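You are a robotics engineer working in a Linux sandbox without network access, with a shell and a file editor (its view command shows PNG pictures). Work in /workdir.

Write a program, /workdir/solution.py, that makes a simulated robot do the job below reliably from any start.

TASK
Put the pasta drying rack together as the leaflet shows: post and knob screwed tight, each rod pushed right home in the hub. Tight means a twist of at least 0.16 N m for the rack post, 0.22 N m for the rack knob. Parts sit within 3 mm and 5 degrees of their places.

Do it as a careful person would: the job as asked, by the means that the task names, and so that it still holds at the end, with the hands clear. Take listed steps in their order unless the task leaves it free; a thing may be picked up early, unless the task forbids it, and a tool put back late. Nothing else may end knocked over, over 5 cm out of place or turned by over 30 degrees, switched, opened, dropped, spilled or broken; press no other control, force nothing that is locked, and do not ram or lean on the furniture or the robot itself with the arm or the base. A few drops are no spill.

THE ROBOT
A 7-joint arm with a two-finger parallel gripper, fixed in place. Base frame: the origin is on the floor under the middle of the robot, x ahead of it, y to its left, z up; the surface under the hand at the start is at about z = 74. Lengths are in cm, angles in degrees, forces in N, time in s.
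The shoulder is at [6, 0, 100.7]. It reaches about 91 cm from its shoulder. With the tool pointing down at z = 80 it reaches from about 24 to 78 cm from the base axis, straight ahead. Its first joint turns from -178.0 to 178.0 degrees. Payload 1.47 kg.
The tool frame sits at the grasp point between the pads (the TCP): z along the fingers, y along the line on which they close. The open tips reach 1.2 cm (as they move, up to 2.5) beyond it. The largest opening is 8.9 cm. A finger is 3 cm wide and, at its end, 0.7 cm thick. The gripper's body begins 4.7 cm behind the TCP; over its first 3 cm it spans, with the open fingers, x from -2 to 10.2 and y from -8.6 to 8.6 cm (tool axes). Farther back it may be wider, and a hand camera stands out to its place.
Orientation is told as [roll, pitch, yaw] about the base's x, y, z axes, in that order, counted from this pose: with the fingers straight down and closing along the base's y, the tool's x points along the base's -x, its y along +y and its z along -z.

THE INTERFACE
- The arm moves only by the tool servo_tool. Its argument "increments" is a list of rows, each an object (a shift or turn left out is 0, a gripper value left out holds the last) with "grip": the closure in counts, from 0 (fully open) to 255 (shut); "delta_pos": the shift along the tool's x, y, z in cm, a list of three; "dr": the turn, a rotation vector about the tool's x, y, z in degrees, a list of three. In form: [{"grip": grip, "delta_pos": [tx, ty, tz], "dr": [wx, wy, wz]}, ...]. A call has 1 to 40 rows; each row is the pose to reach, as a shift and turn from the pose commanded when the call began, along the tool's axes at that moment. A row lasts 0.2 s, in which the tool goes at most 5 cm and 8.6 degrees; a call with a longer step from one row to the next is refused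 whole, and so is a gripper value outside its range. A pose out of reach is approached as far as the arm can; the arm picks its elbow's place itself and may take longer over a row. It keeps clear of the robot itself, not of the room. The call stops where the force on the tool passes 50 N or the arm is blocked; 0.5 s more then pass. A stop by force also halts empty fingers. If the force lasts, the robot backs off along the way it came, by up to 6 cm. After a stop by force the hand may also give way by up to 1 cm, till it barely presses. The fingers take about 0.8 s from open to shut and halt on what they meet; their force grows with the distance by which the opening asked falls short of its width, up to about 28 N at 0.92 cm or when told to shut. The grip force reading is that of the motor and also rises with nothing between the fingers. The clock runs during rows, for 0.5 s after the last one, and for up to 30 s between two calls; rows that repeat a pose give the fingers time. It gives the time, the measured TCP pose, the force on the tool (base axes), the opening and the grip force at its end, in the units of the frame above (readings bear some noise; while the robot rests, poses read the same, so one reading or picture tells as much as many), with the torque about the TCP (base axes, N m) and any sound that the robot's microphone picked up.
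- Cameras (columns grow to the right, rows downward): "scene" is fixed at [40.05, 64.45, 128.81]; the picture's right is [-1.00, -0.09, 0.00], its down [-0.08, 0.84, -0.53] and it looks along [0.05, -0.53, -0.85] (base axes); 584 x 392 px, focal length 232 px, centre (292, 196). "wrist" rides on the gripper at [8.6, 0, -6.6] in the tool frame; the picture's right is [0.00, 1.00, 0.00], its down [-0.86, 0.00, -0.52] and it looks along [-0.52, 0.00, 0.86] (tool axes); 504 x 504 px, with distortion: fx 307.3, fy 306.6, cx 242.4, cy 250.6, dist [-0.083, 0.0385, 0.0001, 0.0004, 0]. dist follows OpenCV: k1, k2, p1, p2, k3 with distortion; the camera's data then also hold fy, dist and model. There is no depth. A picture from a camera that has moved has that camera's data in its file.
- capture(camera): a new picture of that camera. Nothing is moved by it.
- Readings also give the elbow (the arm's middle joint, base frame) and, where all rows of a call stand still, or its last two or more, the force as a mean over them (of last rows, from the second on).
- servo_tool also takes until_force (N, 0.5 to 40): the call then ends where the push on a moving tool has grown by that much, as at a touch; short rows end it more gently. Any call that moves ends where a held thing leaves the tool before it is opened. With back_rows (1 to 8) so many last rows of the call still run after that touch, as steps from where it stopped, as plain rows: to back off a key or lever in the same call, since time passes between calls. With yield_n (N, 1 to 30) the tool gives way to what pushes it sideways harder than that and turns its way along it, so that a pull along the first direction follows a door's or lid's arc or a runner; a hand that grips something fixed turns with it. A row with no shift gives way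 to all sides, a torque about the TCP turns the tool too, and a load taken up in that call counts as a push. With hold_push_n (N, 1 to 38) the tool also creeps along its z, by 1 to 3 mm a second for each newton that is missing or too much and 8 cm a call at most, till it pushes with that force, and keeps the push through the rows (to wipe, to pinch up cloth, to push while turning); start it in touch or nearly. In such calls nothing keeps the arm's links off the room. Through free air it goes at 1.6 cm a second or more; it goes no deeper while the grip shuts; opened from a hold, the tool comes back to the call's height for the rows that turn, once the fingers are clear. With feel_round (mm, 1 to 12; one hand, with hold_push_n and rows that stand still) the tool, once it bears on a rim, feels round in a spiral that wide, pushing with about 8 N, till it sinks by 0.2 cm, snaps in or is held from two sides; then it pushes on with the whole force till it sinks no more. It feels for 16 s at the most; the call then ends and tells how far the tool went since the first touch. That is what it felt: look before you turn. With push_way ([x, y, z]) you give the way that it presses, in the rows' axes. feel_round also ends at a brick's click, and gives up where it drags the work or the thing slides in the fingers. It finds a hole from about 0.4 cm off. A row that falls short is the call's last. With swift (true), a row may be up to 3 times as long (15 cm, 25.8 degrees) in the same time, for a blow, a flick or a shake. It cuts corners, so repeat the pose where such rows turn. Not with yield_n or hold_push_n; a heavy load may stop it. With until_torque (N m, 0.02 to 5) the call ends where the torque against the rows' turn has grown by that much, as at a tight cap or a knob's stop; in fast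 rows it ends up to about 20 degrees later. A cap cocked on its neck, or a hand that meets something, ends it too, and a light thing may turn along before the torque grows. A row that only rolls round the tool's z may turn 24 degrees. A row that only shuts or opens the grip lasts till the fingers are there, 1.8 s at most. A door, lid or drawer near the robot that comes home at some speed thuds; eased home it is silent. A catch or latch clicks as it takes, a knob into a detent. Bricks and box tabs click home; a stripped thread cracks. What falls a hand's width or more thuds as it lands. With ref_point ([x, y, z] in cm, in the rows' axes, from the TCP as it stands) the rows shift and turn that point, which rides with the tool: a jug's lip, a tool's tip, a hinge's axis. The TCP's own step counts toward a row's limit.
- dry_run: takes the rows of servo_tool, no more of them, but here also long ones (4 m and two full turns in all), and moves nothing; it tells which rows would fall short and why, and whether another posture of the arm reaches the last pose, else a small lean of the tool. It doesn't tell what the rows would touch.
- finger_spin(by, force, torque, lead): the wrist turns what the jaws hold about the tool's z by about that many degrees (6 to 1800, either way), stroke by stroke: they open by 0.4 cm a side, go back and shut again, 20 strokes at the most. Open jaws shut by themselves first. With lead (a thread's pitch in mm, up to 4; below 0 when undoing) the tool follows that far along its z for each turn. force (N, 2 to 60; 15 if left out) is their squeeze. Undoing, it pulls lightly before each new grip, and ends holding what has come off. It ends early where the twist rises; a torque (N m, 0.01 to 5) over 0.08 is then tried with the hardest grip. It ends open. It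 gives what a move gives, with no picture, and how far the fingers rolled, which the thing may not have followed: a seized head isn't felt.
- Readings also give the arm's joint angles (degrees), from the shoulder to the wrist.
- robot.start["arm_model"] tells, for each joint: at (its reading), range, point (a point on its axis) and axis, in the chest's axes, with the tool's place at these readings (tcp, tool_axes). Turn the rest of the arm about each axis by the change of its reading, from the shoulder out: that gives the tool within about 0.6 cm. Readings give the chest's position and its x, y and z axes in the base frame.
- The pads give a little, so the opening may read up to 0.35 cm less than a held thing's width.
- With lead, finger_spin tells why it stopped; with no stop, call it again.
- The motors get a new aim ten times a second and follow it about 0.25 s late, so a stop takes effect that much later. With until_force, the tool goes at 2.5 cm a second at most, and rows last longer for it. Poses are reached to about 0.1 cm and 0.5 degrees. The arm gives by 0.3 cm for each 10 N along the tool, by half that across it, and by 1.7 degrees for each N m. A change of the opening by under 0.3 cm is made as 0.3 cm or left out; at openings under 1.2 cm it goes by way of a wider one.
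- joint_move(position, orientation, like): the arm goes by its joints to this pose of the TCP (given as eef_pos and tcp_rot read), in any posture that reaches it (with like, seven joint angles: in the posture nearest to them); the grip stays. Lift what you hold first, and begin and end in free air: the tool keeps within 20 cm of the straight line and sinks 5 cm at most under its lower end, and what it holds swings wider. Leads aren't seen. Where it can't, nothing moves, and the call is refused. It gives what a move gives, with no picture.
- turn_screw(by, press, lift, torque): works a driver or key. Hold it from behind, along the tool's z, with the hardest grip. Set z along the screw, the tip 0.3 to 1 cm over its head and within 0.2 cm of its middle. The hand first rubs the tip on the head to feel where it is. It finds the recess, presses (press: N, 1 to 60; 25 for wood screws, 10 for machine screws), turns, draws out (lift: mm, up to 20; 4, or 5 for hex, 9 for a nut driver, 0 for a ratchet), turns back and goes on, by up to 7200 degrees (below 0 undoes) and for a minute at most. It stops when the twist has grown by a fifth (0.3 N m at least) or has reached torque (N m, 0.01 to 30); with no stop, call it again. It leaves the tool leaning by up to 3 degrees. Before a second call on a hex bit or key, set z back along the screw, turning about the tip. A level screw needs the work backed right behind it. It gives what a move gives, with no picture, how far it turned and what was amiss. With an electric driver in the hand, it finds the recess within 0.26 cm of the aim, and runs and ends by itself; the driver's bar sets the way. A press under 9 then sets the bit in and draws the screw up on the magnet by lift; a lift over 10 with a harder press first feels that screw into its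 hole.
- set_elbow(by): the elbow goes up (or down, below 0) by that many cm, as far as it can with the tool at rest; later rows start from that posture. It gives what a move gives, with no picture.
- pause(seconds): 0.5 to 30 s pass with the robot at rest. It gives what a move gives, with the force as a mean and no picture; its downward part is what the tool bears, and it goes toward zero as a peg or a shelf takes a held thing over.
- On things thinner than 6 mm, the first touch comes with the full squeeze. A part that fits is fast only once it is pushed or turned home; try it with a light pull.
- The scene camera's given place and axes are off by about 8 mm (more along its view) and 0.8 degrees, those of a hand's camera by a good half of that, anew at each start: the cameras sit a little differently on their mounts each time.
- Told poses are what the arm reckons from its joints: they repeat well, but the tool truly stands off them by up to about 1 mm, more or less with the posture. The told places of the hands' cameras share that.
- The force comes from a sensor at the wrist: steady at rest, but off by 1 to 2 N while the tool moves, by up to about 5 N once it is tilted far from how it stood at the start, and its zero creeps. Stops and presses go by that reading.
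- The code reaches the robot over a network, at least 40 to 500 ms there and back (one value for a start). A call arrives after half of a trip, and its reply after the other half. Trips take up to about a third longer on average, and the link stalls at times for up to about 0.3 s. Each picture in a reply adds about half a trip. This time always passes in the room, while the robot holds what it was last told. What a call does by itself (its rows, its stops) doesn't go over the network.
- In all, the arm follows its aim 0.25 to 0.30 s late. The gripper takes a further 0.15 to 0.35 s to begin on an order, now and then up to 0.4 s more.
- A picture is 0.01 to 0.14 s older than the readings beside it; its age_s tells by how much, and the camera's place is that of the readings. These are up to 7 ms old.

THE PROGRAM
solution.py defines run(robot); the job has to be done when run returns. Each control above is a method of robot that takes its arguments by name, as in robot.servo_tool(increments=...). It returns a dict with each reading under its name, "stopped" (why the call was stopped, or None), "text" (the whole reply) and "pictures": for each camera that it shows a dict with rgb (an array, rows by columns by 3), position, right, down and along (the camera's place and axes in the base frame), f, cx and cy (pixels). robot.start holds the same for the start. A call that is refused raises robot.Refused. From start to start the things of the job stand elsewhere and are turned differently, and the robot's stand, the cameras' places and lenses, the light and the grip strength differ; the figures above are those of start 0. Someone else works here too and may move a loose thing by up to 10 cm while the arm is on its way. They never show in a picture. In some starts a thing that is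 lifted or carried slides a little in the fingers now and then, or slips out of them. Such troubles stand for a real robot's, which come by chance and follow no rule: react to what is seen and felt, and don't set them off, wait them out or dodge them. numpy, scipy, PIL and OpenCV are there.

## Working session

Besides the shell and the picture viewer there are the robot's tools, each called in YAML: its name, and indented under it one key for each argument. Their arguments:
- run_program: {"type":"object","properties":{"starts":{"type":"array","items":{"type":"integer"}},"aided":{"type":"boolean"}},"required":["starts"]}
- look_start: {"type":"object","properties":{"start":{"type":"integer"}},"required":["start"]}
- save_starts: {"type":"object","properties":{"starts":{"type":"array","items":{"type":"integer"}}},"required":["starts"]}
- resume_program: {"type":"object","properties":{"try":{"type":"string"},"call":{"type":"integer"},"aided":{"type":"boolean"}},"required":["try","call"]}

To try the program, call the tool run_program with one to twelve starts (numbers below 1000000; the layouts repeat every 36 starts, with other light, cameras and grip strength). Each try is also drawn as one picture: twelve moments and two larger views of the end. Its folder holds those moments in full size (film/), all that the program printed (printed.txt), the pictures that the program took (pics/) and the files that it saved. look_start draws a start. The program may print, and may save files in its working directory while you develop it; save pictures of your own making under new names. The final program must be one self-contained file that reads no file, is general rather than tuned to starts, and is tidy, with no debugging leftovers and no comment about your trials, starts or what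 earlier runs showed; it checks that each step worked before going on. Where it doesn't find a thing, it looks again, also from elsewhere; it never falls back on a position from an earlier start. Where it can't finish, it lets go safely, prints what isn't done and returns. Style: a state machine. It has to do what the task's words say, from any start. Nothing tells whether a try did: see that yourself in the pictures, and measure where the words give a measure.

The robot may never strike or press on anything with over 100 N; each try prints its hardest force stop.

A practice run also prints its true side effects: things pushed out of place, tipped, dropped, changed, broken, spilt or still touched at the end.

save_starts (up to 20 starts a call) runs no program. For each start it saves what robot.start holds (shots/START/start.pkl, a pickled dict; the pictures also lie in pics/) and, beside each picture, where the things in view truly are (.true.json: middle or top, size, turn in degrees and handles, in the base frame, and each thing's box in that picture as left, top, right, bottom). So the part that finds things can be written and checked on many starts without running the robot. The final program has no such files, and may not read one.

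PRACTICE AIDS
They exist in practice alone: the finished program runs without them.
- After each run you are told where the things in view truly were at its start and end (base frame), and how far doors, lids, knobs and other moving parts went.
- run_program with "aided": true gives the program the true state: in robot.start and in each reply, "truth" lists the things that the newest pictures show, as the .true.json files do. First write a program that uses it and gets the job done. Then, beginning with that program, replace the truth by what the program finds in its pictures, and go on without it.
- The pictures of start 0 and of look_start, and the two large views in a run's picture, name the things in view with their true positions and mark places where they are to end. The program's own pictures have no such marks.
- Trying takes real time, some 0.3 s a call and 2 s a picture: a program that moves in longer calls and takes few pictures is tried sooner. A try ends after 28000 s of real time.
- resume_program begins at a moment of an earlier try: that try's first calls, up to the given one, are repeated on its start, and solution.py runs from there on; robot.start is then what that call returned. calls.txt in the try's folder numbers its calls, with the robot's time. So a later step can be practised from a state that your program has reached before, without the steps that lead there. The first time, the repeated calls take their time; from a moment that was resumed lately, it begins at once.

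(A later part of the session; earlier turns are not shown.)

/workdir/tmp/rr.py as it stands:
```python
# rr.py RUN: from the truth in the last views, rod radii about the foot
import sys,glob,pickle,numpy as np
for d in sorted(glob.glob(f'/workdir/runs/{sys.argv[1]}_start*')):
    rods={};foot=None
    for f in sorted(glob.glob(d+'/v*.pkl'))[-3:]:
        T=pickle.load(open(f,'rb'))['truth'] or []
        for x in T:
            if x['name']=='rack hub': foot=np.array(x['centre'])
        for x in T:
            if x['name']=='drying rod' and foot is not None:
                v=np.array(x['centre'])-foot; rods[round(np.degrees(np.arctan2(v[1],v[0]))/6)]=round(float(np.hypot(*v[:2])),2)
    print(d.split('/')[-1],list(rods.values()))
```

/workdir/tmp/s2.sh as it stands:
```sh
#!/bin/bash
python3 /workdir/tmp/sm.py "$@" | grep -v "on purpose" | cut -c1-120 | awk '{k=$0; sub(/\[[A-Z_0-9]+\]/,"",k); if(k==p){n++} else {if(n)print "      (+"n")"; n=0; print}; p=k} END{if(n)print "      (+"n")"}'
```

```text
truly, at the start (base frame, cm): marble foot middle [53.5, 16.7, 76.5], turned -179.0 degrees; rack hub middle [56.1, -12.2, 77.1], turned -9.0 degrees; drying rod middle [51.3, 57.0, 76.6], turned 57.0 degrees; drying rod middle [49.2, 53.7, 76.6], turned 57.0 degrees; drying rod middle [47.0, 50.3, 76.6], turned 57.0 degrees; drying rod middle [44.8, 47.0, 76.6], turned 57.0 degrees; drying rod middle [42.6, 43.6, 76.6], turned 57.0 degrees; drying rod middle [40.4, 40.2, 76.6], turned 57.0 degrees; rack post middle [67.9, -1.3, 75.5], turned 110.0 degrees; rack knob middle [36.5, -3.9, 75.8], turned 72.0 degrees; rod board middle [45.9, 48.7, 75.3], turned -123.0 degrees
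truly, at the end (base frame, cm): marble foot middle [53.5, 16.7, 76.5], turned -179.0 degrees; rack hub middle [53.5, 16.6, 97.8], turned 31.0 degrees; drying rod middle [53.4, 26.6, 96.6], turned -171.0 degrees; drying rod middle [44.9, 21.6, 96.6], turned -111.0 degrees; drying rod middle [62.0, 21.7, 96.6], turned 129.0 degrees; drying rod middle [44.9, 11.7, 96.6], turned 111.0 degrees; drying rod middle [62.1, 11.7, 96.6], turned 69.0 degrees; drying rod middle [53.5, 6.7, 96.6], turned 9.0 degrees; rack post middle [53.5, 16.7, 89.4], turned 92.0 degrees; rack knob middle [53.5, 16.7, 101.8], turned 21.0 degrees
                                                                                                                                                                                                                                                                                                                                                                                                                                                                                                                                                                                                                                                                                                                                                                                                                                                                                                                                                                                                                                                                                                                                                                                                                                                                                                                                                                                                                                                                                                                                                                                                                                                                                                                                                                                                                                           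                                                                                                                                                                                                                                                                                                                                                                                                                                                                                                                                                                                                                                                                                                             
END setbacks 0 stack 3 rods 6 t=743 cpu=43

start 119: the program ran to its end; ended at 796 s after 330 calls; force stops 0; side effects: none; picture: runs/029_start119/film.png
truly, at the start (base frame, cm): marble foot middle [61.5, 10.7, 76.5], turned -120.0 degrees; rack hub middle [53.7, -19.7, 77.1], turned 78.0 degrees; drying rod middle [58.2, 51.7, 76.6], turned 107.0 degrees; drying rod middle [59.4, 47.8, 76.6], turned 107.0 degrees; drying rod middle [60.5, 44.0, 76.6], turned 107.0 degrees; drying rod middle [61.7, 40.2, 76.6], turned 107.0 degrees; drying rod middle [62.8, 36.3, 76.6], turned 107.0 degrees; drying rod middle [64.0, 32.5, 76.6], turned 107.0 degrees; rack post middle [63.8, -13.7, 75.9], turned 136.0 degrees; rack knob middle [43.4, -32.2, 76.7], turned -51.0 degrees; hub board middle [55.7, -25.5, 75.9], turned -87.0 degrees
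truly, at the end (base frame, cm): marble foot middle [61.5, 10.7, 76.5], turned -120.0 degrees; rack hub middle [61.5, 10.7, 97.8], turned 128.0 degrees; drying rod middle [65.2, 19.9, 96.6], turned 167.0 degrees; drying rod middle [55.4, 18.5, 96.6], turned -133.0 degrees; drying rod middle [71.3, 12.1, 96.6], turned 107.0 degrees; drying rod middle [51.7, 9.1, 96.6], turned -78.0 degrees; drying rod middle [67.6, 2.9, 96.6], turned 47.0 degrees; drying rod middle [57.8, 1.5, 96.6], turned -13.0 degrees; rack post middle [61.5, 10.7, 89.4], turned 93.0 degrees; rack knob middle [61.5, 10.7, 101.8], turned -6.0 degrees
                                                                                                                                                                                                                                                                                                                                                                                                                                                                                                                                                                                                                                                                                                                                                                                                                                                                                                                                                                                                                                                                                                                                                                                                                                                                                                                                                                                                                                                                                                                                                                                                                                                                                                                                                                                                                                           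                                                                                                                                                                                                                                                                                                                                                                                                                                                                                                                                                                                                                                                                                                             
END setbacks 0 stack 3 rods 6 t=796 cpu=46

start 120: the program ran to its end; ended at 837 s after 314 calls; force stops 0; side effects: none; picture: runs/029_start120/film.png
truly, at the start (base frame, cm): marble foot middle [53.7, 4.3, 76.5], turned -85.0 degrees; rack hub middle [40.7, -22.6, 76.9], turned -164.0 degrees; drying rod middle [56.2, 46.3, 76.6], turned 78.0 degrees; drying rod middle [55.4, 42.4, 76.6], turned 78.0 degrees; drying rod middle [54.5, 38.5, 76.6], turned 78.0 degrees; drying rod middle [53.7, 34.6, 76.6], turned 78.0 degrees; drying rod middle [52.9, 30.7, 76.6], turned 78.0 degrees; drying rod middle [52.0, 26.7, 76.6], turned 78.0 degrees; rack post middle [65.5, -25.1, 75.5], turned 159.0 degrees; rack knob middle [30.5, -30.4, 76.7], turned -89.0 degrees; rod board middle [54.1, 36.6, 75.3], turned -102.0 degrees
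truly, at the end (base frame, cm): marble foot middle [53.7, 4.3, 76.5], turned -85.0 degrees; rack hub middle [53.7, 4.4, 97.8], turned -76.0 degrees; drying rod middle [51.4, 14.0, 96.6], turned -158.0 degrees; drying rod middle [60.9, 11.2, 96.6], turned 142.0 degrees; drying rod middle [44.2, 7.2, 96.6], turned -98.0 degrees; drying rod middle [63.2, 1.5, 96.6], turned 82.0 degrees; drying rod middle [46.5, -2.4, 96.6], turned -38.0 degrees; drying rod middle [56.0, -5.3, 96.6], turned 22.0 degrees; rack post middle [53.7, 4.3, 89.4], turned -170.0 degrees; rack knob middle [53.7, 4.3, 101.8], turned -51.0 degrees
                                                                                                                                                                                                                                                                                                                                                                                                                                                                                                                                                                                                                                                                                                                                                                                                                                                                                                                                                                                                                                                                                                                                                                                                                                                                                                                                                                                                                                                                                                                                                                                                                                                                                                                                                                                                                                             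                                                                                                                                                                                                                                                                                                                                                                                                                                                                                                                                                                                                                                                                                                           
END setbacks 0 stack 3 rods 6 t=836 cpu=33

start 121: the program ran to its end; ended at 801 s after 336 calls; force stops 0; side effects: none; picture: runs/029_start121/film.png
truly, at the start (base frame, cm): marble foot middle [56.4, 11.4, 76.5], turned 71.0 degrees; rack hub middle [45.4, -12.2, 77.1], turned -63.0 degrees; drying rod middle [41.7, 53.9, 76.6], turned 87.0 degrees; drying rod middle [41.5, 49.9, 76.6], turned 87.0 degrees; drying rod middle [41.3, 45.9, 76.6], turned 87.0 degrees; drying rod middle [41.1, 41.9, 76.6], turned 87.0 degrees; drying rod middle [40.9, 37.9, 76.6], turned 87.0 degrees; drying rod middle [40.7, 33.9, 76.6], turned 87.0 degrees; rack post middle [66.6, -14.9, 75.5], turned -171.0 degrees; rack knob middle [28.1, -22.3, 76.7], turned -48.0 degrees; hub board middle [41.7, -18.5, 75.9], turned -92.0 degrees; pasta rack leaflet middle [80.3, 5.3, 87.3], turned -89.0 degrees
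truly, at the end (base frame, cm): marble foot middle [56.4, 11.4, 76.5], turned 72.0 degrees; rack hub middle [56.5, 11.4, 97.8], turned -31.0 degrees; drying rod middle [56.5, 21.3, 96.6], turned -172.0 degrees; drying rod middle [47.9, 16.4, 96.6], turned -112.0 degrees; drying rod middle [65.1, 16.2, 96.6], turned 128.0 degrees; drying rod middle [47.8, 6.4, 96.7], turned 108.0 degrees; drying rod middle [56.3, 1.4, 96.6], turned 8.0 degrees; drying rod middle [65.0, 6.3, 96.6], turned 68.0 degrees; rack post middle [56.4, 11.4, 89.4], turned -55.0 degrees; rack knob middle [56.4, 11.4, 101.8], turned 60.0 degrees
                                                                                                                                                                                                                                                                                                                                                                                                                                                                                                                                                                                                                                                                                                                                                                                                                                                                                                                                                                                                                                                                                                                                                                                                                                                                                                                                                                                                                                                                                                                                                                                                                                                                                                                                                                                                                                             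                                                                                                                                                                                                                                                                                                                                                                                                                                                                                                                                                                                                                                                                                                           
END setbacks 1 stack 3 rods 6 t=800 cpu=40

start 122: the program ran to its end; ended at 920 s after 378 calls; force stops 0; side effects: none; picture: runs/029_start122/film.png
truly, at the start (base frame, cm): marble foot middle [58.0, 8.6, 76.5], turned -31.0 degrees; rack hub middle [55.2, -23.0, 77.1], turned -90.0 degrees; drying rod middle [49.8, 49.6, 76.6], turned 107.0 degrees; drying rod middle [51.0, 45.8, 76.6], turned 107.0 degrees; drying rod middle [52.2, 42.0, 76.6], turned 107.0 degrees; drying rod middle [53.4, 38.1, 76.6], turned 107.0 degrees; drying rod middle [54.6, 34.3, 76.6], turned 107.0 degrees; drying rod middle [55.8, 30.5, 76.6], turned 107.0 degrees; rack post middle [65.8, -21.5, 76.4], turned -40.0 degrees; rack knob middle [41.1, -11.5, 75.8], turned 132.0 degrees; hub board middle [54.0, -25.5, 75.9], turned -96.0 degrees; rod board middle [52.8, 40.1, 75.3], turned -73.0 degrees; pasta rack leaflet middle [86.8, 14.0, 87.3], turned -75.0 degrees
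truly, at the end (base frame, cm): marble foot middle [58.0, 8.6, 76.5], turned -31.0 degrees; rack hub middle [58.0, 8.6, 97.8], turned -45.0 degrees; drying rod middle [60.7, 18.2, 96.6], turned 172.0 degrees; drying rod middle [51.1, 15.8, 96.6], turned -128.0 degrees; drying rod middle [67.6, 11.1, 96.6], turned 113.0 degrees; drying rod middle [48.4, 6.2, 96.6], turned 95.0 degrees; drying rod middle [64.9, 1.5, 96.6], turned 52.0 degrees; drying rod middle [55.3, -0.9, 96.6], turned -7.0 degrees; rack post middle [58.0, 8.6, 89.4], turned -63.0 degrees; rack knob middle [58.0, 8.6, 101.8], turned -146.0 degrees
                                                                                                                                                                                                                                                                                                                                                                                                                                                                                                                                                                                                                                                                                                                                                                                                                                                                                                                                                                                                                                                                                                                                                                                                                                                                                                                                                                                                                                                                                                                                                                                                                                                                                                                                                                                                                                              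                                                                                                                                                                                                                                                                                                                                                                                                                                                                                                                                                                                                                                                                                                          
END setbacks 0 stack 3 rods 6 t=920 cpu=45

start 123: the program ran to its end; ended at 790 s after 316 calls; force stops 0; side effects: none; picture: runs/029_start123/film.png
truly, at the start (base frame, cm): marble foot middle [44.8, 6.3, 76.5], turned -68.0 degrees; rack hub middle [46.6, -15.3, 77.1], turned -87.0 degrees; drying rod middle [60.5, 52.3, 76.6], turned 53.0 degrees; drying rod middle [58.1, 49.1, 76.6], turned 53.0 degrees; drying rod middle [55.7, 45.9, 76.6], turned 53.0 degrees; drying rod middle [53.3, 42.7, 76.6], turned 53.0 degrees; drying rod middle [50.9, 39.5, 76.6], turned 53.0 degrees; drying rod middle [48.5, 36.3, 76.6], turned 53.0 degrees; rack post middle [70.1, -5.0, 75.5], turned -128.0 degrees; rack knob middle [36.6, -11.9, 76.7], turned 115.0 degrees; hub board middle [46.6, -15.3, 75.9], turned -87.0 degrees; pasta rack leaflet middle [82.3, 15.3, 87.3], turned -87.0 degrees
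truly, at the end (base frame, cm): marble foot middle [44.8, 6.3, 76.5], turned -68.0 degrees; rack hub middle [44.8, 6.4, 97.8], turned -53.0 degrees; drying rod middle [48.6, 15.5, 96.7], turned 168.0 degrees; drying rod middle [38.8, 14.2, 96.6], turned -134.0 degrees; drying rod middle [54.6, 7.7, 96.6], turned 106.0 degrees; drying rod middle [35.0, 5.2, 96.7], turned -82.0 degrees; drying rod middle [50.9, -1.5, 96.6], turned 47.0 degrees; drying rod middle [41.1, -2.8, 96.6], turned -13.0 degrees; rack post middle [44.8, 6.3, 89.4], turned 114.0 degrees; rack knob middle [44.8, 6.3, 101.8], turned 161.0 degrees
                                                                                                                                                                                                                                                                                                                                                                                                                                                                                                                                                                                                                                                                                                                                                                                                                                                                                                                                                                                                                                                                                                                                                                                                                                                                                                                                                                                                                                                                                                                                                                                                                                                                                                                                                                                                                                             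                                                                                                                                                                                                                                                                                                                                                                                                                                                                                                                                                                                                                                                                                                           
END setbacks 0 stack 3 rods 6 t=790 cpu=40
```

```bash
cd /workdir; python3 tmp/rr.py 029; tmp/s2.sh 029 2>&1 | cut -c1-150 | head -80; grep -h "spin.*the twist\|spin.*[a-z] [a-z].*gap" runs/029_start*/printed.txt | grep -v None | cut -c1-90 | sort | awk '{$NF="";print}' | cut -c1-70 | uniq -c | head -30
```

```text
029_start112 [9.92, 9.95, 9.86, 9.97, 9.92, 9.95]
029_start113 [9.89, 9.88, 9.9, 9.93, 9.91, 9.9]
029_start114 [9.91, 9.89, 9.94, 9.84, 9.92, 9.93]
029_start115 [9.86, 9.9, 9.95, 9.89, 9.98, 9.95]
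029_start116 [9.93, 9.9, 9.83, 9.91, 9.93, 9.93]
029_start117 [10.04, 9.87, 9.92, 9.87, 9.99, 9.96]
029_start118 [10.0, 9.95, 9.91, 9.9, 9.9, 9.9]
029_start119 [9.92, 9.9, 9.9, 9.93, 9.9, 9.92]
029_start120 [9.87, 9.9, 9.9, 9.93, 9.9, 9.97]
029_start121 [9.9, 9.95, 9.85, 10.03, 10.0, 9.91]
029_start122 [9.97, 9.97, 9.92, 9.9, 9.9, 9.88]
029_start123 [9.86, 9.84, 9.89, 9.87, 9.98, 9.92]
029_start112 ['END setbacks 0 stack 3 rods 6 t=796 cpu=36'] DONE
029_start113 ['END setbacks 1 stack 3 rods 6 t=900 cpu=65'] DONE
  [CALIBR12] the views of the foot don't agree
  [DRAW_F44] DRAW_FOOT_NEAR call 44 t=76 cpu=25
029_start114 ['END setbacks 0 stack 3 rods 6 t=849 cpu=41'] DONE
  [MOUNT110] pushed knob short 0.64 x3
029_start115 ['END setbacks 2 stack 3 rods 6 t=1059 cpu=66'] DONE
  [PICK78] the hub has left the fingers
  [LOCATE124] plan aside grip [1.64 0.   0.96] lean 115 open 5.0 cost 1.2 2.7 0.2 [ -78  
  [PUT_AS142] load moved [ 0.26 -0.02 -0.68] 1.9 deg
  [LOCATE149] plan aside grip [1.38 0.   4.14] lean 40 open 5.0 cost 1.1 2.8 1.2 [ 32  10
  [PUT_AS164] posture [-4. 33. -0. 96. -2. 91. -3.] -> [3.6, 0.6, -19.9, 143.2, -26.0, 23.9, 59.7]
  [PUT_AS164] the knob has left the fingers
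  [LOCATE181] plan aside grip [1.38 0.   4.14] lean 40 open 5.0 cost 1.1 1.8 1.3 [   7   
  [PICK189] load moved [-0.06 -0.01 -0.03] 3.5 deg
  [MOUNT287] pushed rod short 0.95 x12
029_start116 ['END setbacks 0 stack 3 rods 6 t=845 cpu=41'] DONE
  [LOCATE97] plan aside grip [-1.95  0.    3.01] lean -55 open 5.0 cost 0.7 1.4 2.0 [-40
029_start117 ['END setbacks 0 stack 3 rods 6 t=783 cpu=35'] DONE
  [LOCATE22] plan aside grip [2.17 0.   9.5 ] lean 90 open 4.6 cost 0.7 1.1 0.7 [-16  54
029_start118 ['END setbacks 0 stack 3 rods 6 t=743 cpu=43'] DONE
029_start119 ['END setbacks 0 stack 3 rods 6 t=796 cpu=46'] DONE
  [MOUNT204] pushed rod short 2.78 x2
029_start120 ['END setbacks 0 stack 3 rods 6 t=836 cpu=33'] DONE
029_start121 ['END setbacks 1 stack 3 rods 6 t=800 cpu=40'] DONE
  [SURVEY0] NOWAY no clear way is found for the arm [  83   62 -116  122   53   96  133] [ 49 -24   0 110 -24 101 105]
  [SURVEY0] NOWAY no clear way is found for the arm [  83   62 -116  122   53   96  133] [-15 -11   0  99 -24  97 101]
  [SURVEY0] NOWAY no clear way is found for the arm [  83   62 -116  122   53   96  133] [-27  -9   0 103   0  61   0]
  [SURVEY0] NOWAY no clear way is found for the arm [  83   62 -116  122   53   96  133] [ -2 -13   0 108   0  61   0]
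  [SURVEY0] NOWAY no clear way is found for the arm [  83   62 -116  122   53   96  133] [ 23 -13   0 107   0  61   0]
  [SURVEY0] NOWAY no clear way is found for the arm [  83   62 -116  122   53   96  133] [46  1  0 92  0 62  0]
  [SURVEY0] the foot isn't found
  [MOUNT120] load moved [-0.12 -0.04 -0.05] 3.2 deg
  [MOUNT120] pushed knob short 0.65
029_start122 ['END setbacks 0 stack 3 rods 6 t=920 cpu=45'] DONE
  [LOCATE96] plan aside grip [1.64 0.   0.96] lean 115 open 5.0 cost 1.2 2.8 0.4 [ -71  
  [LOCATE120] plan aside grip [1.38 0.   4.14] lean 40 open 5.0 cost 1.1 1.4 1.4 [ -76   
  [MOUNT323] pushed rod short 2.47 x2
029_start123 ['END setbacks 0 stack 3 rods 6 t=790 cpu=40'] DONE
      2 spin 0.28 the twist at the wrist rose to the torque asked for 1.0 2 ga
      1 spin 0.28 the twist at the wrist rose to the torque asked for 131.0 3 
      4 spin 0.28 the twist at the wrist rose to the torque asked for 132.0 3 
      4 spin 0.28 the twist at the wrist rose to the torque asked for 133.0 3 
      1 spin 0.28 the twist at the wrist rose to the torque asked for 134.0 3 
     10 spin 0.3 the twist at the wrist rose to the torque asked for 1.0 2 gap
      1 spin 0.3 the twist at the wrist rose to the torque asked for 132.0 3 g
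      1 spin 0.3 the twist at the wrist rose to the torque asked for 9.0 2 gap
```

```bash
cd /workdir && ls && ls src tmp | head -100 && wc -l src/*.py && ls runs | tail -15
```

```text
pics
runs
shots
solution.py
src
start0
tmp
src:
a_geom.py
b_things.py
c_see.py
d_survey.py
e_arm.py
ex1.py
ex10.py
ex11.py
ex2.py
ex3.py
ex4.py
ex5.py
ex6.py
ex7.py
ex8.py
ex9.py
ex_arm.py
f_plan.py
g_job.py
lib0.py
z_debug.py

tmp:
_src.py
a.png
an5.py
an5b.py
b.png
build.sh
c1.py
c2.py
c22.py
c3.py
c4.py
cam.py
col.py
drop.py
e1.py
e2.py
e3.py
e4.py
e5.py
ed.py
final.py
fit0.py
gl.py
gl_after.pkl
gl_before.pkl
hb.py
idt.py
j1.py
k1.py
k2.py
ke.py
knobs.py
lib.py
m_scene0.png
m_scene1.png
m_scene2.png
m_wrist0.png
m_wrist1.png
m_wrist2.png
mont.py
nw.py
o.txt
o1.py
o2.py
o3.py
o4.py
o5.py
ortho_scene.py
out.py
ov.py
p1.py
pl.py
pl2.py
r1.py
rk.pkl
rk.py
rr.py
s2.sh
sh1.py
sh2.py
show.py
sl.py
sm.py
sol_019.py
src_024
src_026
src_029
t1.py
t2.py
t3.py
tab.py
vs.py
x.py
   191 src/a_geom.py
   173 src/b_things.py
   241 src/c_see.py
   201 src/d_survey.py
   163 src/e_arm.py
    25 src/ex1.py
    25 src/ex10.py
     8 src/ex11.py
    20 src/ex2.py
    19 src/ex3.py
    14 src/ex4.py
    13 src/ex5.py
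    13 src/ex6.py
    24 src/ex7.py
    26 src/ex8.py
    16 src/ex9.py
    41 src/ex_arm.py
   224 src/f_plan.py
   489 src/g_job.py
    58 src/lib0.py
    96 src/z_debug.py
  2080 total
028_start109
028_start110
028_start111
029_start112
029_start113
029_start114
029_start115
029_start116
029_start117
029_start118
029_start119
029_start120
029_start121
029_start122
029_start123
```

```bash
cd /workdir && cat tmp/s2.sh tmp/nw.py tmp/build.sh; ls runs/029_start121 | head -30; head -60 runs/029_start121/printed.txt
```

```text
#!/bin/bash
python3 /workdir/tmp/sm.py "$@" | grep -v "on purpose" | cut -c1-120 | awk '{k=$0; sub(/\[[A-Z_0-9]+\]/,"",k); if(k==p){n++} else {if(n)print "      (+"n")"; n=0; print}; p=k} END{if(n)print "      (+"n")"}'
__name__='x'; exec(open('/workdir/tmp/pl.py').read())
SH['shoulder']=SHOULDER
def unpack(b):
    if b[0]=='leaflet': return Leaflet(Pose(*b[1:]))
    if b[0]=='box': return Box(Pose(b[1],b[2]),-b[3],b[3])
    return Thing(SH[b[0]],Pose(*b[1:]))
for f in sys.argv[1:]:
    D=pickle.load(open(f,'rb')); arm=Arm(Rb); arm.q=D['q0']; arm.carried=lambda:D['carried']; B=[unpack(b) for b in D['bodies']]; t=time.time()
    try: W=arm.waypoints(D['q'],B); print(f,'%.1fs'%(time.time()-t),[arm.kinematics.pose(q).p.round().astype(int).tolist() for q in [arm.q,*W]])
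    except NoWay: print(f,'NOWAY %.1fs'%(time.time()-t),clearance(*arm.kinematics.balls(np.array([D['q0'],D['q']]),D['carried']),B))
#!/bin/bash
# build.sh [extra files]: practice build
cd /workdir && cat src/[a-h]_*.py src/z_debug.py "$@" > solution.py && python3 -c "import ast;ast.parse(open('solution.py').read())" && wc -l solution.py
calls.txt
film
film.png
fits.pkl
noway0.pkl
pics
printed.txt
solution.py
v001.pkl
v002.pkl
v003.pkl
v004.pkl
v005.pkl
v006.pkl
v007.pkl
v008.pkl
v009.pkl
v010.pkl
v011.pkl
v012.pkl
v013.pkl
v014.pkl
v015.pkl
v016.pkl
v017.pkl
v018.pkl
v019.pkl
v020.pkl
v021.pkl
v022.pkl
SURVEY call 0 t=0 cpu=1
    NOWAY no clear way is found for the arm [  83   62 -116  122   53   96  133] [ 49 -24   0 110 -24 101 105]
    NOWAY no clear way is found for the arm [  83   62 -116  122   53   96  133] [-15 -11   0  99 -24  97 101]
    NOWAY no clear way is found for the arm [  83   62 -116  122   53   96  133] [-27  -9   0 103   0  61   0]
    NOWAY no clear way is found for the arm [  83   62 -116  122   53   96  133] [ -2 -13   0 108   0  61   0]
    NOWAY no clear way is found for the arm [  83   62 -116  122   53   96  133] [ 23 -13   0 107   0  61   0]
    NOWAY no clear way is found for the arm [  83   62 -116  122   53   96  133] [46  1  0 92  0 62  0]
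SURVEY: the foot isn't found
RECOVER call 0 t=0 cpu=3
SURVEY call 2 t=4 cpu=3
      jm [  76   20 -119  111   49  105  133] [ 46.  -7. 108.]
      jm [ 57  20  -1  52 -26 112  93] [ 43.  35. 122.]
      jm [ 58 -23   2 110 -23 100 104] [ 30.  22. 116.]
      jm [ -7 -21   1 108 -24 100 104] [ 37. -13. 116.]
      jm [-15 -16   0 110 -12  65  30] [ 51. -17. 116.]
      jm [  4 -19   0 112   0  61   0] [ 53.   4. 116.]
      jm [ 28 -12   1 106   0  61   0] [ 50.  25. 116.]
      jm [50  8  2 84  0 63  0] [ 44.  48. 116.]
    fit foot v6 s0.92 [56.41 11.38 76.5 ] tilt 0.0 az 101.9 err [ 0.01 -0.02  0.  ] tilt 0
    track post v6 s0.24 [56.49 11.56 90.65] tilt 0.1 az 167.0 err [-10.11  26.46  15.15] tilt 90
CALIBRATE call 16 t=24 cpu=8
      jm [ 11  10  -2 117   6  51 113] [56. 10. 90.]
      jm [ 37  33 -19  93  -5  72 119] [57. 15. 85.]
      jm [ 64  55 -36  69 -17  93 126] [56. 24. 88.]
      jm [ 64  61 -35  69 -18  93 126] [56. 23. 84.]
      jm [ 65  56 -36  69 -20  96 124] [56. 23. 89.]
      jm [ 39  38 -18  86 -10  79  62] [57. 15. 85.]
      jm [ 13  19   0 102   0  63   0] [58. 12. 90.]
      jm [  15   10    1  117   -6   51 -113] [55. 13. 90.]
    fit foot v6 s0.99 [56.4  11.45 76.51] tilt 0.0 az 44.2 err [-0.    0.05  0.01] tilt 0
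    fit foot v6 s0.99 [56.4  11.45 76.51] tilt 0.0 az 17.6 err [-0.    0.05  0.01] tilt 0
    fit foot v6 s0.98 [56.43 11.45 76.5 ] tilt 0.0 az -17.1 err [0.03 0.05 0.  ] tilt 0
    camera [ 0.17 -0.4   0.42] [-0.31 -0.34 -0.06]
TAKE_STOCK call 28 t=47 cpu=13
    identify hub v6 s0.98 [ 45.49 -12.19  76.87] tilt 0.7 az 12.5 err [ 0.09  0.01 -0.23] tilt 0 yaw -63
    identify post v6 s0.88 [ 66.68 -14.73  75.44] tilt 90.3 az -81.0 err [ 0.08  0.17 -0.06] tilt 90
    identify rod v6 s0.97 [41.62 54.   76.54] tilt 90.3 az 177.0 err [-0.08  0.1  -0.06] tilt 90 yaw 87
    identify rod v6 s0.95 [41.05 41.99 76.6 ] tilt 90.1 az 177.1 err [-0.05  0.09 -0.  ] tilt 90 yaw 87
    identify rod v6 s0.96 [40.63 33.96 76.63] tilt 90.3 az 177.1 err [-0.07  0.06  0.03] tilt 90 yaw 87
    identify rod v6 s0.96 [41.44 50.   76.55] tilt 90.3 az 177.1 err [-0.06  0.1  -0.05] tilt 90 yaw 87
    identify rod v6 s0.98 [40.84 37.99 76.56] tilt 89.9 az -2.9 err [-0.06  0.09 -0.04] tilt 90 yaw 87
    identify rod v6 s0.99 [41.26 45.99 76.54] tilt 89.9 az -2.8 err [-0.04  0.09 -0.06] tilt 90 yaw 87
    identify knob v6 s0.84 [ 28.17 -22.26  76.41] tilt 1.9 az -138.8 err [ 0.07  0.04 -0.29] tilt 0
LOCATE call 28 t=47 cpu=19
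      jm [-27  46  -1  60  19  83  62] [ 66. -23.  91.]
      jm [  0  30   1  79 -22  74 -79] [67. -7. 96.]
      jm [ -1  32   1  84 -22  67 -76] [67. -7. 91.]
    identify post v12 s0.83 [ 66.69 -14.8   75.67] tilt 90.0 az -81.1 err [0.09 0.1  0.17] tilt 90
    plan mount grip [ 1.57  0.   10.6 ] lean 55 open 4.6 cost 0.5 1.1 0.3 [ -28   64    4   44   24   93 -128] [-7 37 -1 82 41 99 45]
PICK call 33 t=68 cpu=20
      jm [ -28   65    5   43   24   94 -128] [ 67. -18.  83.]
    track post v13 s0.83 [ 66.71 -14.61  75.55] tilt 90.2 az -81.0 err [0.11 0.29 0.05] tilt 90
    fit post v14 s1.00 [ 66.66 -14.61  75.56] tilt 90.2 az -81.0 err [0.06 0.29 0.06] tilt 90
    fit post v15 s1.00 [ 66.59 -14.63  80.55] tilt 90.4 az -81.0 err [-0.01  0.27  0.05] tilt 90
      load moved [ 0.01 -0.02 -0.02] 0.2 deg
MOUNT call 41 t=82 cpu=20
      jm [ -8  34   0  78  42 104  48] [57. 10. 98.]
      jm [ -7  37   0  82  41 100  45] [57. 10. 93.]
    fit foot v16 s0.99 [56.2  11.82 76.51] tilt 0.0 az 25.7 err [-0.2   0.42  0.01] tilt 0
    fit post v16 s0.88 [56.39 11.52 93.79] tilt 0.3 az 146.3 err [-0.11  0.22 -0.01] tilt 0
```

```bash
cd /workdir && cat src/a_geom.py src/e_arm.py
```

```text
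"""Puts the pasta drying rack together: the post on the foot, then the hub, the knob and six rods.

The hand camera finds the things, and each is measured by fitting the outline of its shape to the
pictures. Job is the state machine. A step that doesn't work raises Setback, after which the hand
is freed, the table is surveyed anew and the work goes on from what is then seen.

Lengths are in cm, angles in degrees, and places in the base frame unless said otherwise.
"""
from collections import Counter
from contextlib import suppress
from dataclasses import dataclass
from enum import Enum, auto
from functools import cache
from itertools import product

import cv2
import numpy as np
from scipy.ndimage import correlate1d, gaussian_filter1d
from scipy.sparse.csgraph import dijkstra
from scipy.spatial.transform import Rotation

UP = np.array([0.0, 0.0, 1.0])
TOOL_DOWN = np.diag([-1.0, 1.0, -1.0])


def unit(v):
    v = np.asarray(v, float)
    return v / np.maximum(np.linalg.norm(v, axis=-1, keepdims=True), 1e-12)


def norm(v):
    return np.linalg.norm(v, axis=-1)


def heading(degrees):
    a = np.radians(degrees)
    return np.stack([np.cos(a), np.sin(a), 0 * a], axis=-1)


def bearing(v):
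    return float(np.degrees(np.arctan2(v[1], v[0])))


def angle_between(a, b):
    return float(np.degrees(np.arccos(np.clip(unit(a) @ unit(b), -1, 1))))


def rotation(vector):
    return Rotation.from_rotvec(np.array(vector, float), degrees=True).as_matrix()


def rotation_vector(matrix):
    return Rotation.from_matrix(matrix).as_rotvec(degrees=True)


def swing(a, b):
    """The least rotation that takes direction a to direction b."""
    return rotation(unit(np.cross(a, b)) * angle_between(a, b))


def axes(z, x=(1.0, 0.13, 0.07)):
    """Axes with the given z and with x as near to the given one as can be."""
    z, x = unit(z), np.asarray(x, float)
    x = unit(x - z * (x @ z))
    return np.column_stack([x, np.cross(z, x), z])


class Pose:
    """A place p with axes R."""

    def __init__(self, p=(0, 0, 0), R=np.eye(3)):
        self.p, self.R = np.array(p, float), np.array(R, float)
        self.x, self.y, self.z = self.R.T

    def __matmul__(self, other):
        return Pose(self.p + self.R @ other.p, self.R @ other.R)

    def __call__(self, points):
        return np.asarray(points, float) @ self.R.T + self.p

    def local(self, points):
        return (np.asarray(points, float) - self.p) @ self.R

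    def inverse(self):
        return Pose(-self.p @ self.R, self.R.T)

    def shifted(self, shift):
        return Pose(self.p + shift, self.R)

    def turned(self, R, about=None):
        about = self.p if about is None else about
        return Pose(about + R @ (self.p - about), R @ self.R)

    def gap_to(self, other):
        return norm(other.p - self.p), norm(rotation_vector(self.R.T @ other.R))

    def steps_to(self, other, shift, turn):
        """Poses along the straight way to other, at most shift and turn apart."""
        w = rotation_vector(self.R.T @ other.R)
        n = max(1, int(np.ceil(max(norm(other.p - self.p) / shift, norm(w) / turn))))
        return [Pose(self.p + (other.p - self.p) * k / n, self.R @ rotation(w * k / n))
                for k in range(1, n + 1)]


class Kinematics:
    """Forward and inverse kinematics of the arm, for many postures at once."""
    MAST = np.array([-11.5, 17.0])
    EASY = np.array([[-100, -27, -30, 48, -110, 20, -120], [100, 75, 30, 138, 110, 110, 120]])
    LIMITS = np.array([[-165, -52, -100, 31, -165, -10, -160], [165, 100, 100, 158, 165, 130, 160]])

    def __init__(self, start):
        model = start["arm_model"]
        chest = np.array(start["chest position"], float)
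        self.at = np.array(model["at"], float)
        self.points = np.array(model["point"], float) + chest
        self.axes = unit(model["axis"])
        self.tcp = np.array(model["tcp"], float) + chest
        self.tool = Rotation.from_matrix(np.array(model["tool_axes"], float).T).as_matrix()
        self.cross = np.array([np.cross(a, np.eye(3)).T for a in self.axes])
        self.shoulder = self.points[1]

    def forward(self, q):
        """Tool places, tool axes, joint points and joint axes for postures q."""
        turn = np.radians(np.atleast_2d(q) - self.at)[:, :, None, None]
        R = np.tile(np.eye(3), (len(turn), 1, 1))
        t = np.zeros((len(turn), 3))
        points, directions = [], []
        for j, K in enumerate(self.cross):
            points.append(R @ self.points[j] + t)
            directions.append(R @ self.axes[j])
            R = R @ (np.eye(3) + np.sin(turn[:, j]) * K + (1 - np.cos(turn[:, j])) * (K @ K))
            t = points[-1] - R @ self.points[j]
        return R @ self.tcp + t, R @ self.tool, np.stack(points, 1), np.stack(directions, 1)

    def inverse(self, poses, seeds, rounds=30):
        """Postures near the seeds that reach the poses, and the strain of each."""
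        p, R = np.array([pose.p for pose in poses]), np.array([pose.R for pose in poses])
        q = np.array(seeds, float)
        facing = self.forward(q)[1].transpose(0, 2, 1) @ R
        q[:, 6] += np.degrees(np.arctan2(facing[:, 1, 0] - facing[:, 0, 1], facing[:, 0, 0] + facing[:, 1, 1]))
        ease = np.array([1, 1, 0.35, 1, 1, 1, 1.0])
        reached = np.zeros(len(q), bool)
        for _ in range(rounds):
            todo = np.flatnonzero(~reached)
            if not len(todo):
                break
            at, facing, points, directions = self.forward(q[todo])
            twist = Rotation.from_matrix(R[todo] @ facing.transpose(0, 2, 1)).as_rotvec()
            error = np.hstack([(p[todo] - at) / 30, twist])
            reached[todo] = norm(error) < 1e-3
            J = np.concatenate([np.cross(directions, at[:, None] - points) / 30, directions], 2)
            J = J.transpose(0, 2, 1) * ease
            damping = (1e-4 + 0.05 * (error ** 2).sum(1))[:, None, None] * np.eye(6)
            Jt = J.transpose(0, 2, 1)
            step = (Jt @ np.linalg.solve(J @ Jt + damping, error[:, :, None]))[:, :, 0] * ease
            q[todo] += np.degrees(step / np.maximum(1, np.abs(step).max(1, keepdims=True) / 0.5))
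            q[:, 3] = np.clip(q[:, 3], 25, 175)
        q = (q + 180) % 360 - 180
        return q, np.where(reached, self.strain(q), np.inf)

    def mast_room(self, q):
        """How far the upper arm stays from the mast on the robot's stand."""
        return norm(self.forward(q)[2][:, 2:4, :2] - self.MAST).min(1)

    def strain(self, q):
        """A cost that grows as the arm leaves its easy range, and is infinite past its limits."""
        over = np.maximum((self.EASY[0] - q) / (self.EASY[0] - self.LIMITS[0]),
                          (q - self.EASY[1]) / (self.LIMITS[1] - self.EASY[1]))
        over = np.column_stack([over, (18 - self.mast_room(q)) / 6])
        strain = 2 * (np.maximum(over, 0) ** 2).sum(1) + np.abs(q[:, 2]) / 100 + np.abs(q[:, 6]) / 600
        return np.where(over.max(1) > 1, np.inf, strain)

    def postures(self, poses):
        """The easiest posture for each pose, and its strain."""
        wrists = ((0, 0, 75), (0, 75, 60), (0, -75, 60), (40, 0, 75), (-40, 0, 75))
        seeds = [[bearing(pose.p - 20 * pose.z - self.shoulder), 5, j3, 90, j5, j6, 0]
                 for pose in poses for j3, j5, j6 in wrists]
        q, strain = self.inverse([pose for pose in poses for _ in wrists], seeds)
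        best = np.argmin(strain.reshape(len(poses), -1), axis=1) + np.arange(len(poses)) * len(wrists)
        return q[best], strain[best]

    def pose(self, q):
        p, R = self.forward(q)[:2]
        return Pose(p[0], R[0])

    def balls(self, q, carried):
        """Centres and radii of balls that fill the forearm and what it carries (tool frame)."""
        p, R, points, directions = self.forward(q)
        forearm = points[:, 5:6] - directions[:, 4:5] * np.array([0, 9, 18, 27])[:, None]
        hand = p[:, None] + carried[:, :3] @ R.transpose(0, 2, 1)
        return np.concatenate([forearm, hand], 1), np.r_[8.0, 6.5, 6.0, 6.0, carried[:, 3]]


class Setback(Exception):
    """A step didn't work; the message tells what was seen or felt."""


class NoWay(Setback):
    """The arm can't get to a pose."""


WIDE_OPEN = 8.9


class Arm:
    """The robot's controls, in terms of poses; load is the thing held, in the tool's frame."""

    def __init__(self, robot):
        self.robot, self.kinematics, self.camera = robot, Kinematics(robot.start), Camera()
        self.load, self.width = None, 0.0
        self.read(robot.start)

    def read(self, reply):
        turn = Rotation.from_euler("xyz", reply["tcp_rot"], degrees=True).as_matrix()
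        self.pose = Pose(reply["eef_pos"], turn @ TOOL_DOWN)
        self.q = np.array(reply["joint angles"], float)
        self.gap = float(reply["finger_gap"])
        slipped = "left the tool" in str(reply.get("stopped")) or self.gap < self.width - max(0.3, 0.3 * self.width)
        if self.load and slipped:
            name, self.load = self.load.shape.name, None
            raise Setback(f"the {name} has left the fingers")
        return reply

    def call(self, control, **arguments):
        try:
            return self.read(getattr(self.robot, control)(**arguments))
        except self.robot.Refused as refusal:
            raise Setback(f"{control} was refused: {refusal}") from None

    def look(self):
        picture = self.robot.capture(camera="wrist")["pictures"]["wrist"]
        return View(self.camera, picture, self.pose, self.gap)

    def held(self):
        return self.load.carried(self.pose)

    def follow(self, poses, **options):
        """Run through poses; tells whether the tool was stopped on the way."""
        for first in range(0, len(poses), 40):
            here = self.pose
            rows = [{"delta_pos": here.local(pose.p).tolist(), "dr": rotation_vector(here.R.T @ pose.R).tolist()}
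                    for pose in poses[first:first + 40]]
            if self.call("servo_tool", increments=rows, **options)["stopped"]:
                return True
        return False

    def glide(self, pose, step=2.0):
        """Go straight to a pose through free air."""
        if self.follow(self.pose.steps_to(pose, step, 6.0)):
            raise Setback("the hand was stopped on its way")

    def feel(self, pose, force, step=0.1):
        """Go straight toward a pose till the push has grown by force; tells whether it has."""
        return self.follow(self.pose.steps_to(pose, step, 2.0), until_force=force)

    def roll(self, angle):
        """Turn the hand about the line of its fingers."""
        turns = np.linspace(0, angle, 2 + int(abs(angle) / 20))[1:]
        if self.follow([self.pose @ Pose(R=rotation(UP * turn)) for turn in turns]):
            raise Setback("the hand was stopped as it turned")

    def open(self, gap):
        self.load = None
        counts = int(np.clip(round((8.92 - gap) / 0.0351), 0, 255))
        self.call("servo_tool", increments=[{"grip": counts}])

    def shut(self):
        self.call("servo_tool", increments=[{"grip": 255}])

    def carried(self):
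        balls = hand_balls(self.gap)
        return np.vstack([balls, self.load.balls()]) if self.load else balls

    def detours(self, q):
        """Postures that hold the tool higher than q does, or off to a side."""
        pose = self.kinematics.pose(q)
        outward = bearing(pose.p - self.kinematics.shoulder)
        shifts = [UP * lift + aside for lift in (5, 12, 22, 34) for aside in (0, -8 * pose.z, -12 * heading(outward))]
        shifts += [UP * lift + heading(outward + turn) * reach
                   for turn in range(0, 360, 60) for lift, reach in ((2, 9), (6, 18), (24, 18))]
        postures, strain = self.kinematics.inverse([pose.shifted(shift) for shift in shifts], [q] * len(shifts))
        raised = [q - turn * np.eye(7)[1] for turn in (6, 14, 25, 40) if q[1] - turn > -35]
        return [*postures[np.isfinite(strain) & (np.abs(postures - q).max(1) < 90)], *raised]

    def route(self, goal, bodies, margin):
        """The postures along the shortest route to the goal that is clear of the bodies, if any."""
        kinematics, carried, ends = self.kinematics, self.carried(), np.array([self.q, goal])
        room_at_ends = clearance(*kinematics.balls(ends, carried), bodies)
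        off_mast = min(11.0, kinematics.mast_room(ends).min() - 0.5)

        @cache
        def clear(a, b):
            path = np.linspace(nodes[a], nodes[b], 2 + int(np.abs(nodes[b] - nodes[a]).max() / 2))
            leeway = room_at_ends - 0.3 + margin / 30 * norm(path[:, None] - ends)
            room = clearance(*kinematics.balls(path, carried), bodies)
            return kinematics.mast_room(path).min() > off_mast and (room > np.minimum(leeway.min(1), margin)).all()

        nodes = np.array([*ends, *self.detours(self.q), *self.detours(goal)])
        lengths = 12 + norm((nodes[:, None] - nodes) * [1, 1, 0.6, 0.7, 0.3, 0.3, 0.2])
        lengths[[k for k in range(2, len(nodes)) if not clear(k, k)]] = np.inf
        while True:
            total, towards_goal = dijkstra(lengths, indices=1, return_predecessors=True)
            if not np.isfinite(total[0]):
                return None
            path = [0]
            while path[-1] != 1:
                path.append(towards_goal[path[-1]])
            blocked = [(a, b) for a, b in zip(path, path[1:]) if not clear(min(a, b), max(a, b))]
            if not blocked:
                return nodes[path]
            for a, b in blocked:
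                lengths[a, b] = lengths[b, a] = np.inf

    def legs(self, a, b):
        """The postures that cut the way from a to b into legs on which the tool goes fairly straight."""
        path = self.kinematics.forward(np.linspace(a, b, 9))[0]
        bulge = norm(path - np.linspace(path[0], path[-1], 9)).max()
        if bulge < 14 and path[:, 2].min() > min(path[0, 2], path[-1, 2]) - 3:
            return [b]
        return self.legs(a, (a + b) / 2) + self.legs((a + b) / 2, b)

    def waypoints(self, goal, bodies):
        for margin in (3.0, 1.2):
            path = self.route(goal, bodies, margin)
            if path is not None:
                return [q for a, b in zip(path, path[1:]) for q in self.legs(a, b)]
        raise NoWay("no clear way is found for the arm")

    def swing_to(self, pose, q):
        """Go to a pose along the way that a steady turn of the joints to posture q gives."""
        if q[5] > 5:
            angles = Rotation.from_matrix(pose.R @ TOOL_DOWN).as_euler("xyz", degrees=True)
            try:
                reply = self.robot.joint_move(position=pose.p.tolist(), orientation=angles.tolist(), like=q.tolist())
                return self.read(reply)["stopped"]
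            except self.robot.Refused:
                pass
        n = 2 + int(np.abs(q - self.q).sum() / 12)
        corners = [self.pose, *map(self.kinematics.pose, np.linspace(self.q, q, n)[1:-1]), pose]
        return self.follow([step for a, b in zip(corners, corners[1:]) for step in a.steps_to(b, 3.5, 7.0)])

    def travel(self, pose, posture, bodies):
        """Go to a pose in free air, round the bodies."""
        for _ in range(5):
            waypoints = self.waypoints(posture, bodies)
            for q in waypoints:
                if self.swing_to(pose if q is waypoints[-1] else self.kinematics.pose(q), q):
                    raise Setback("the arm was stopped on its way")
                if np.abs(self.q - q).max() > 12:
                    break
            shift, turn = self.pose.gap_to(pose)
            if shift < 0.6 and turn < 2:
                return
        raise NoWay("the arm doesn't get where it should")
```

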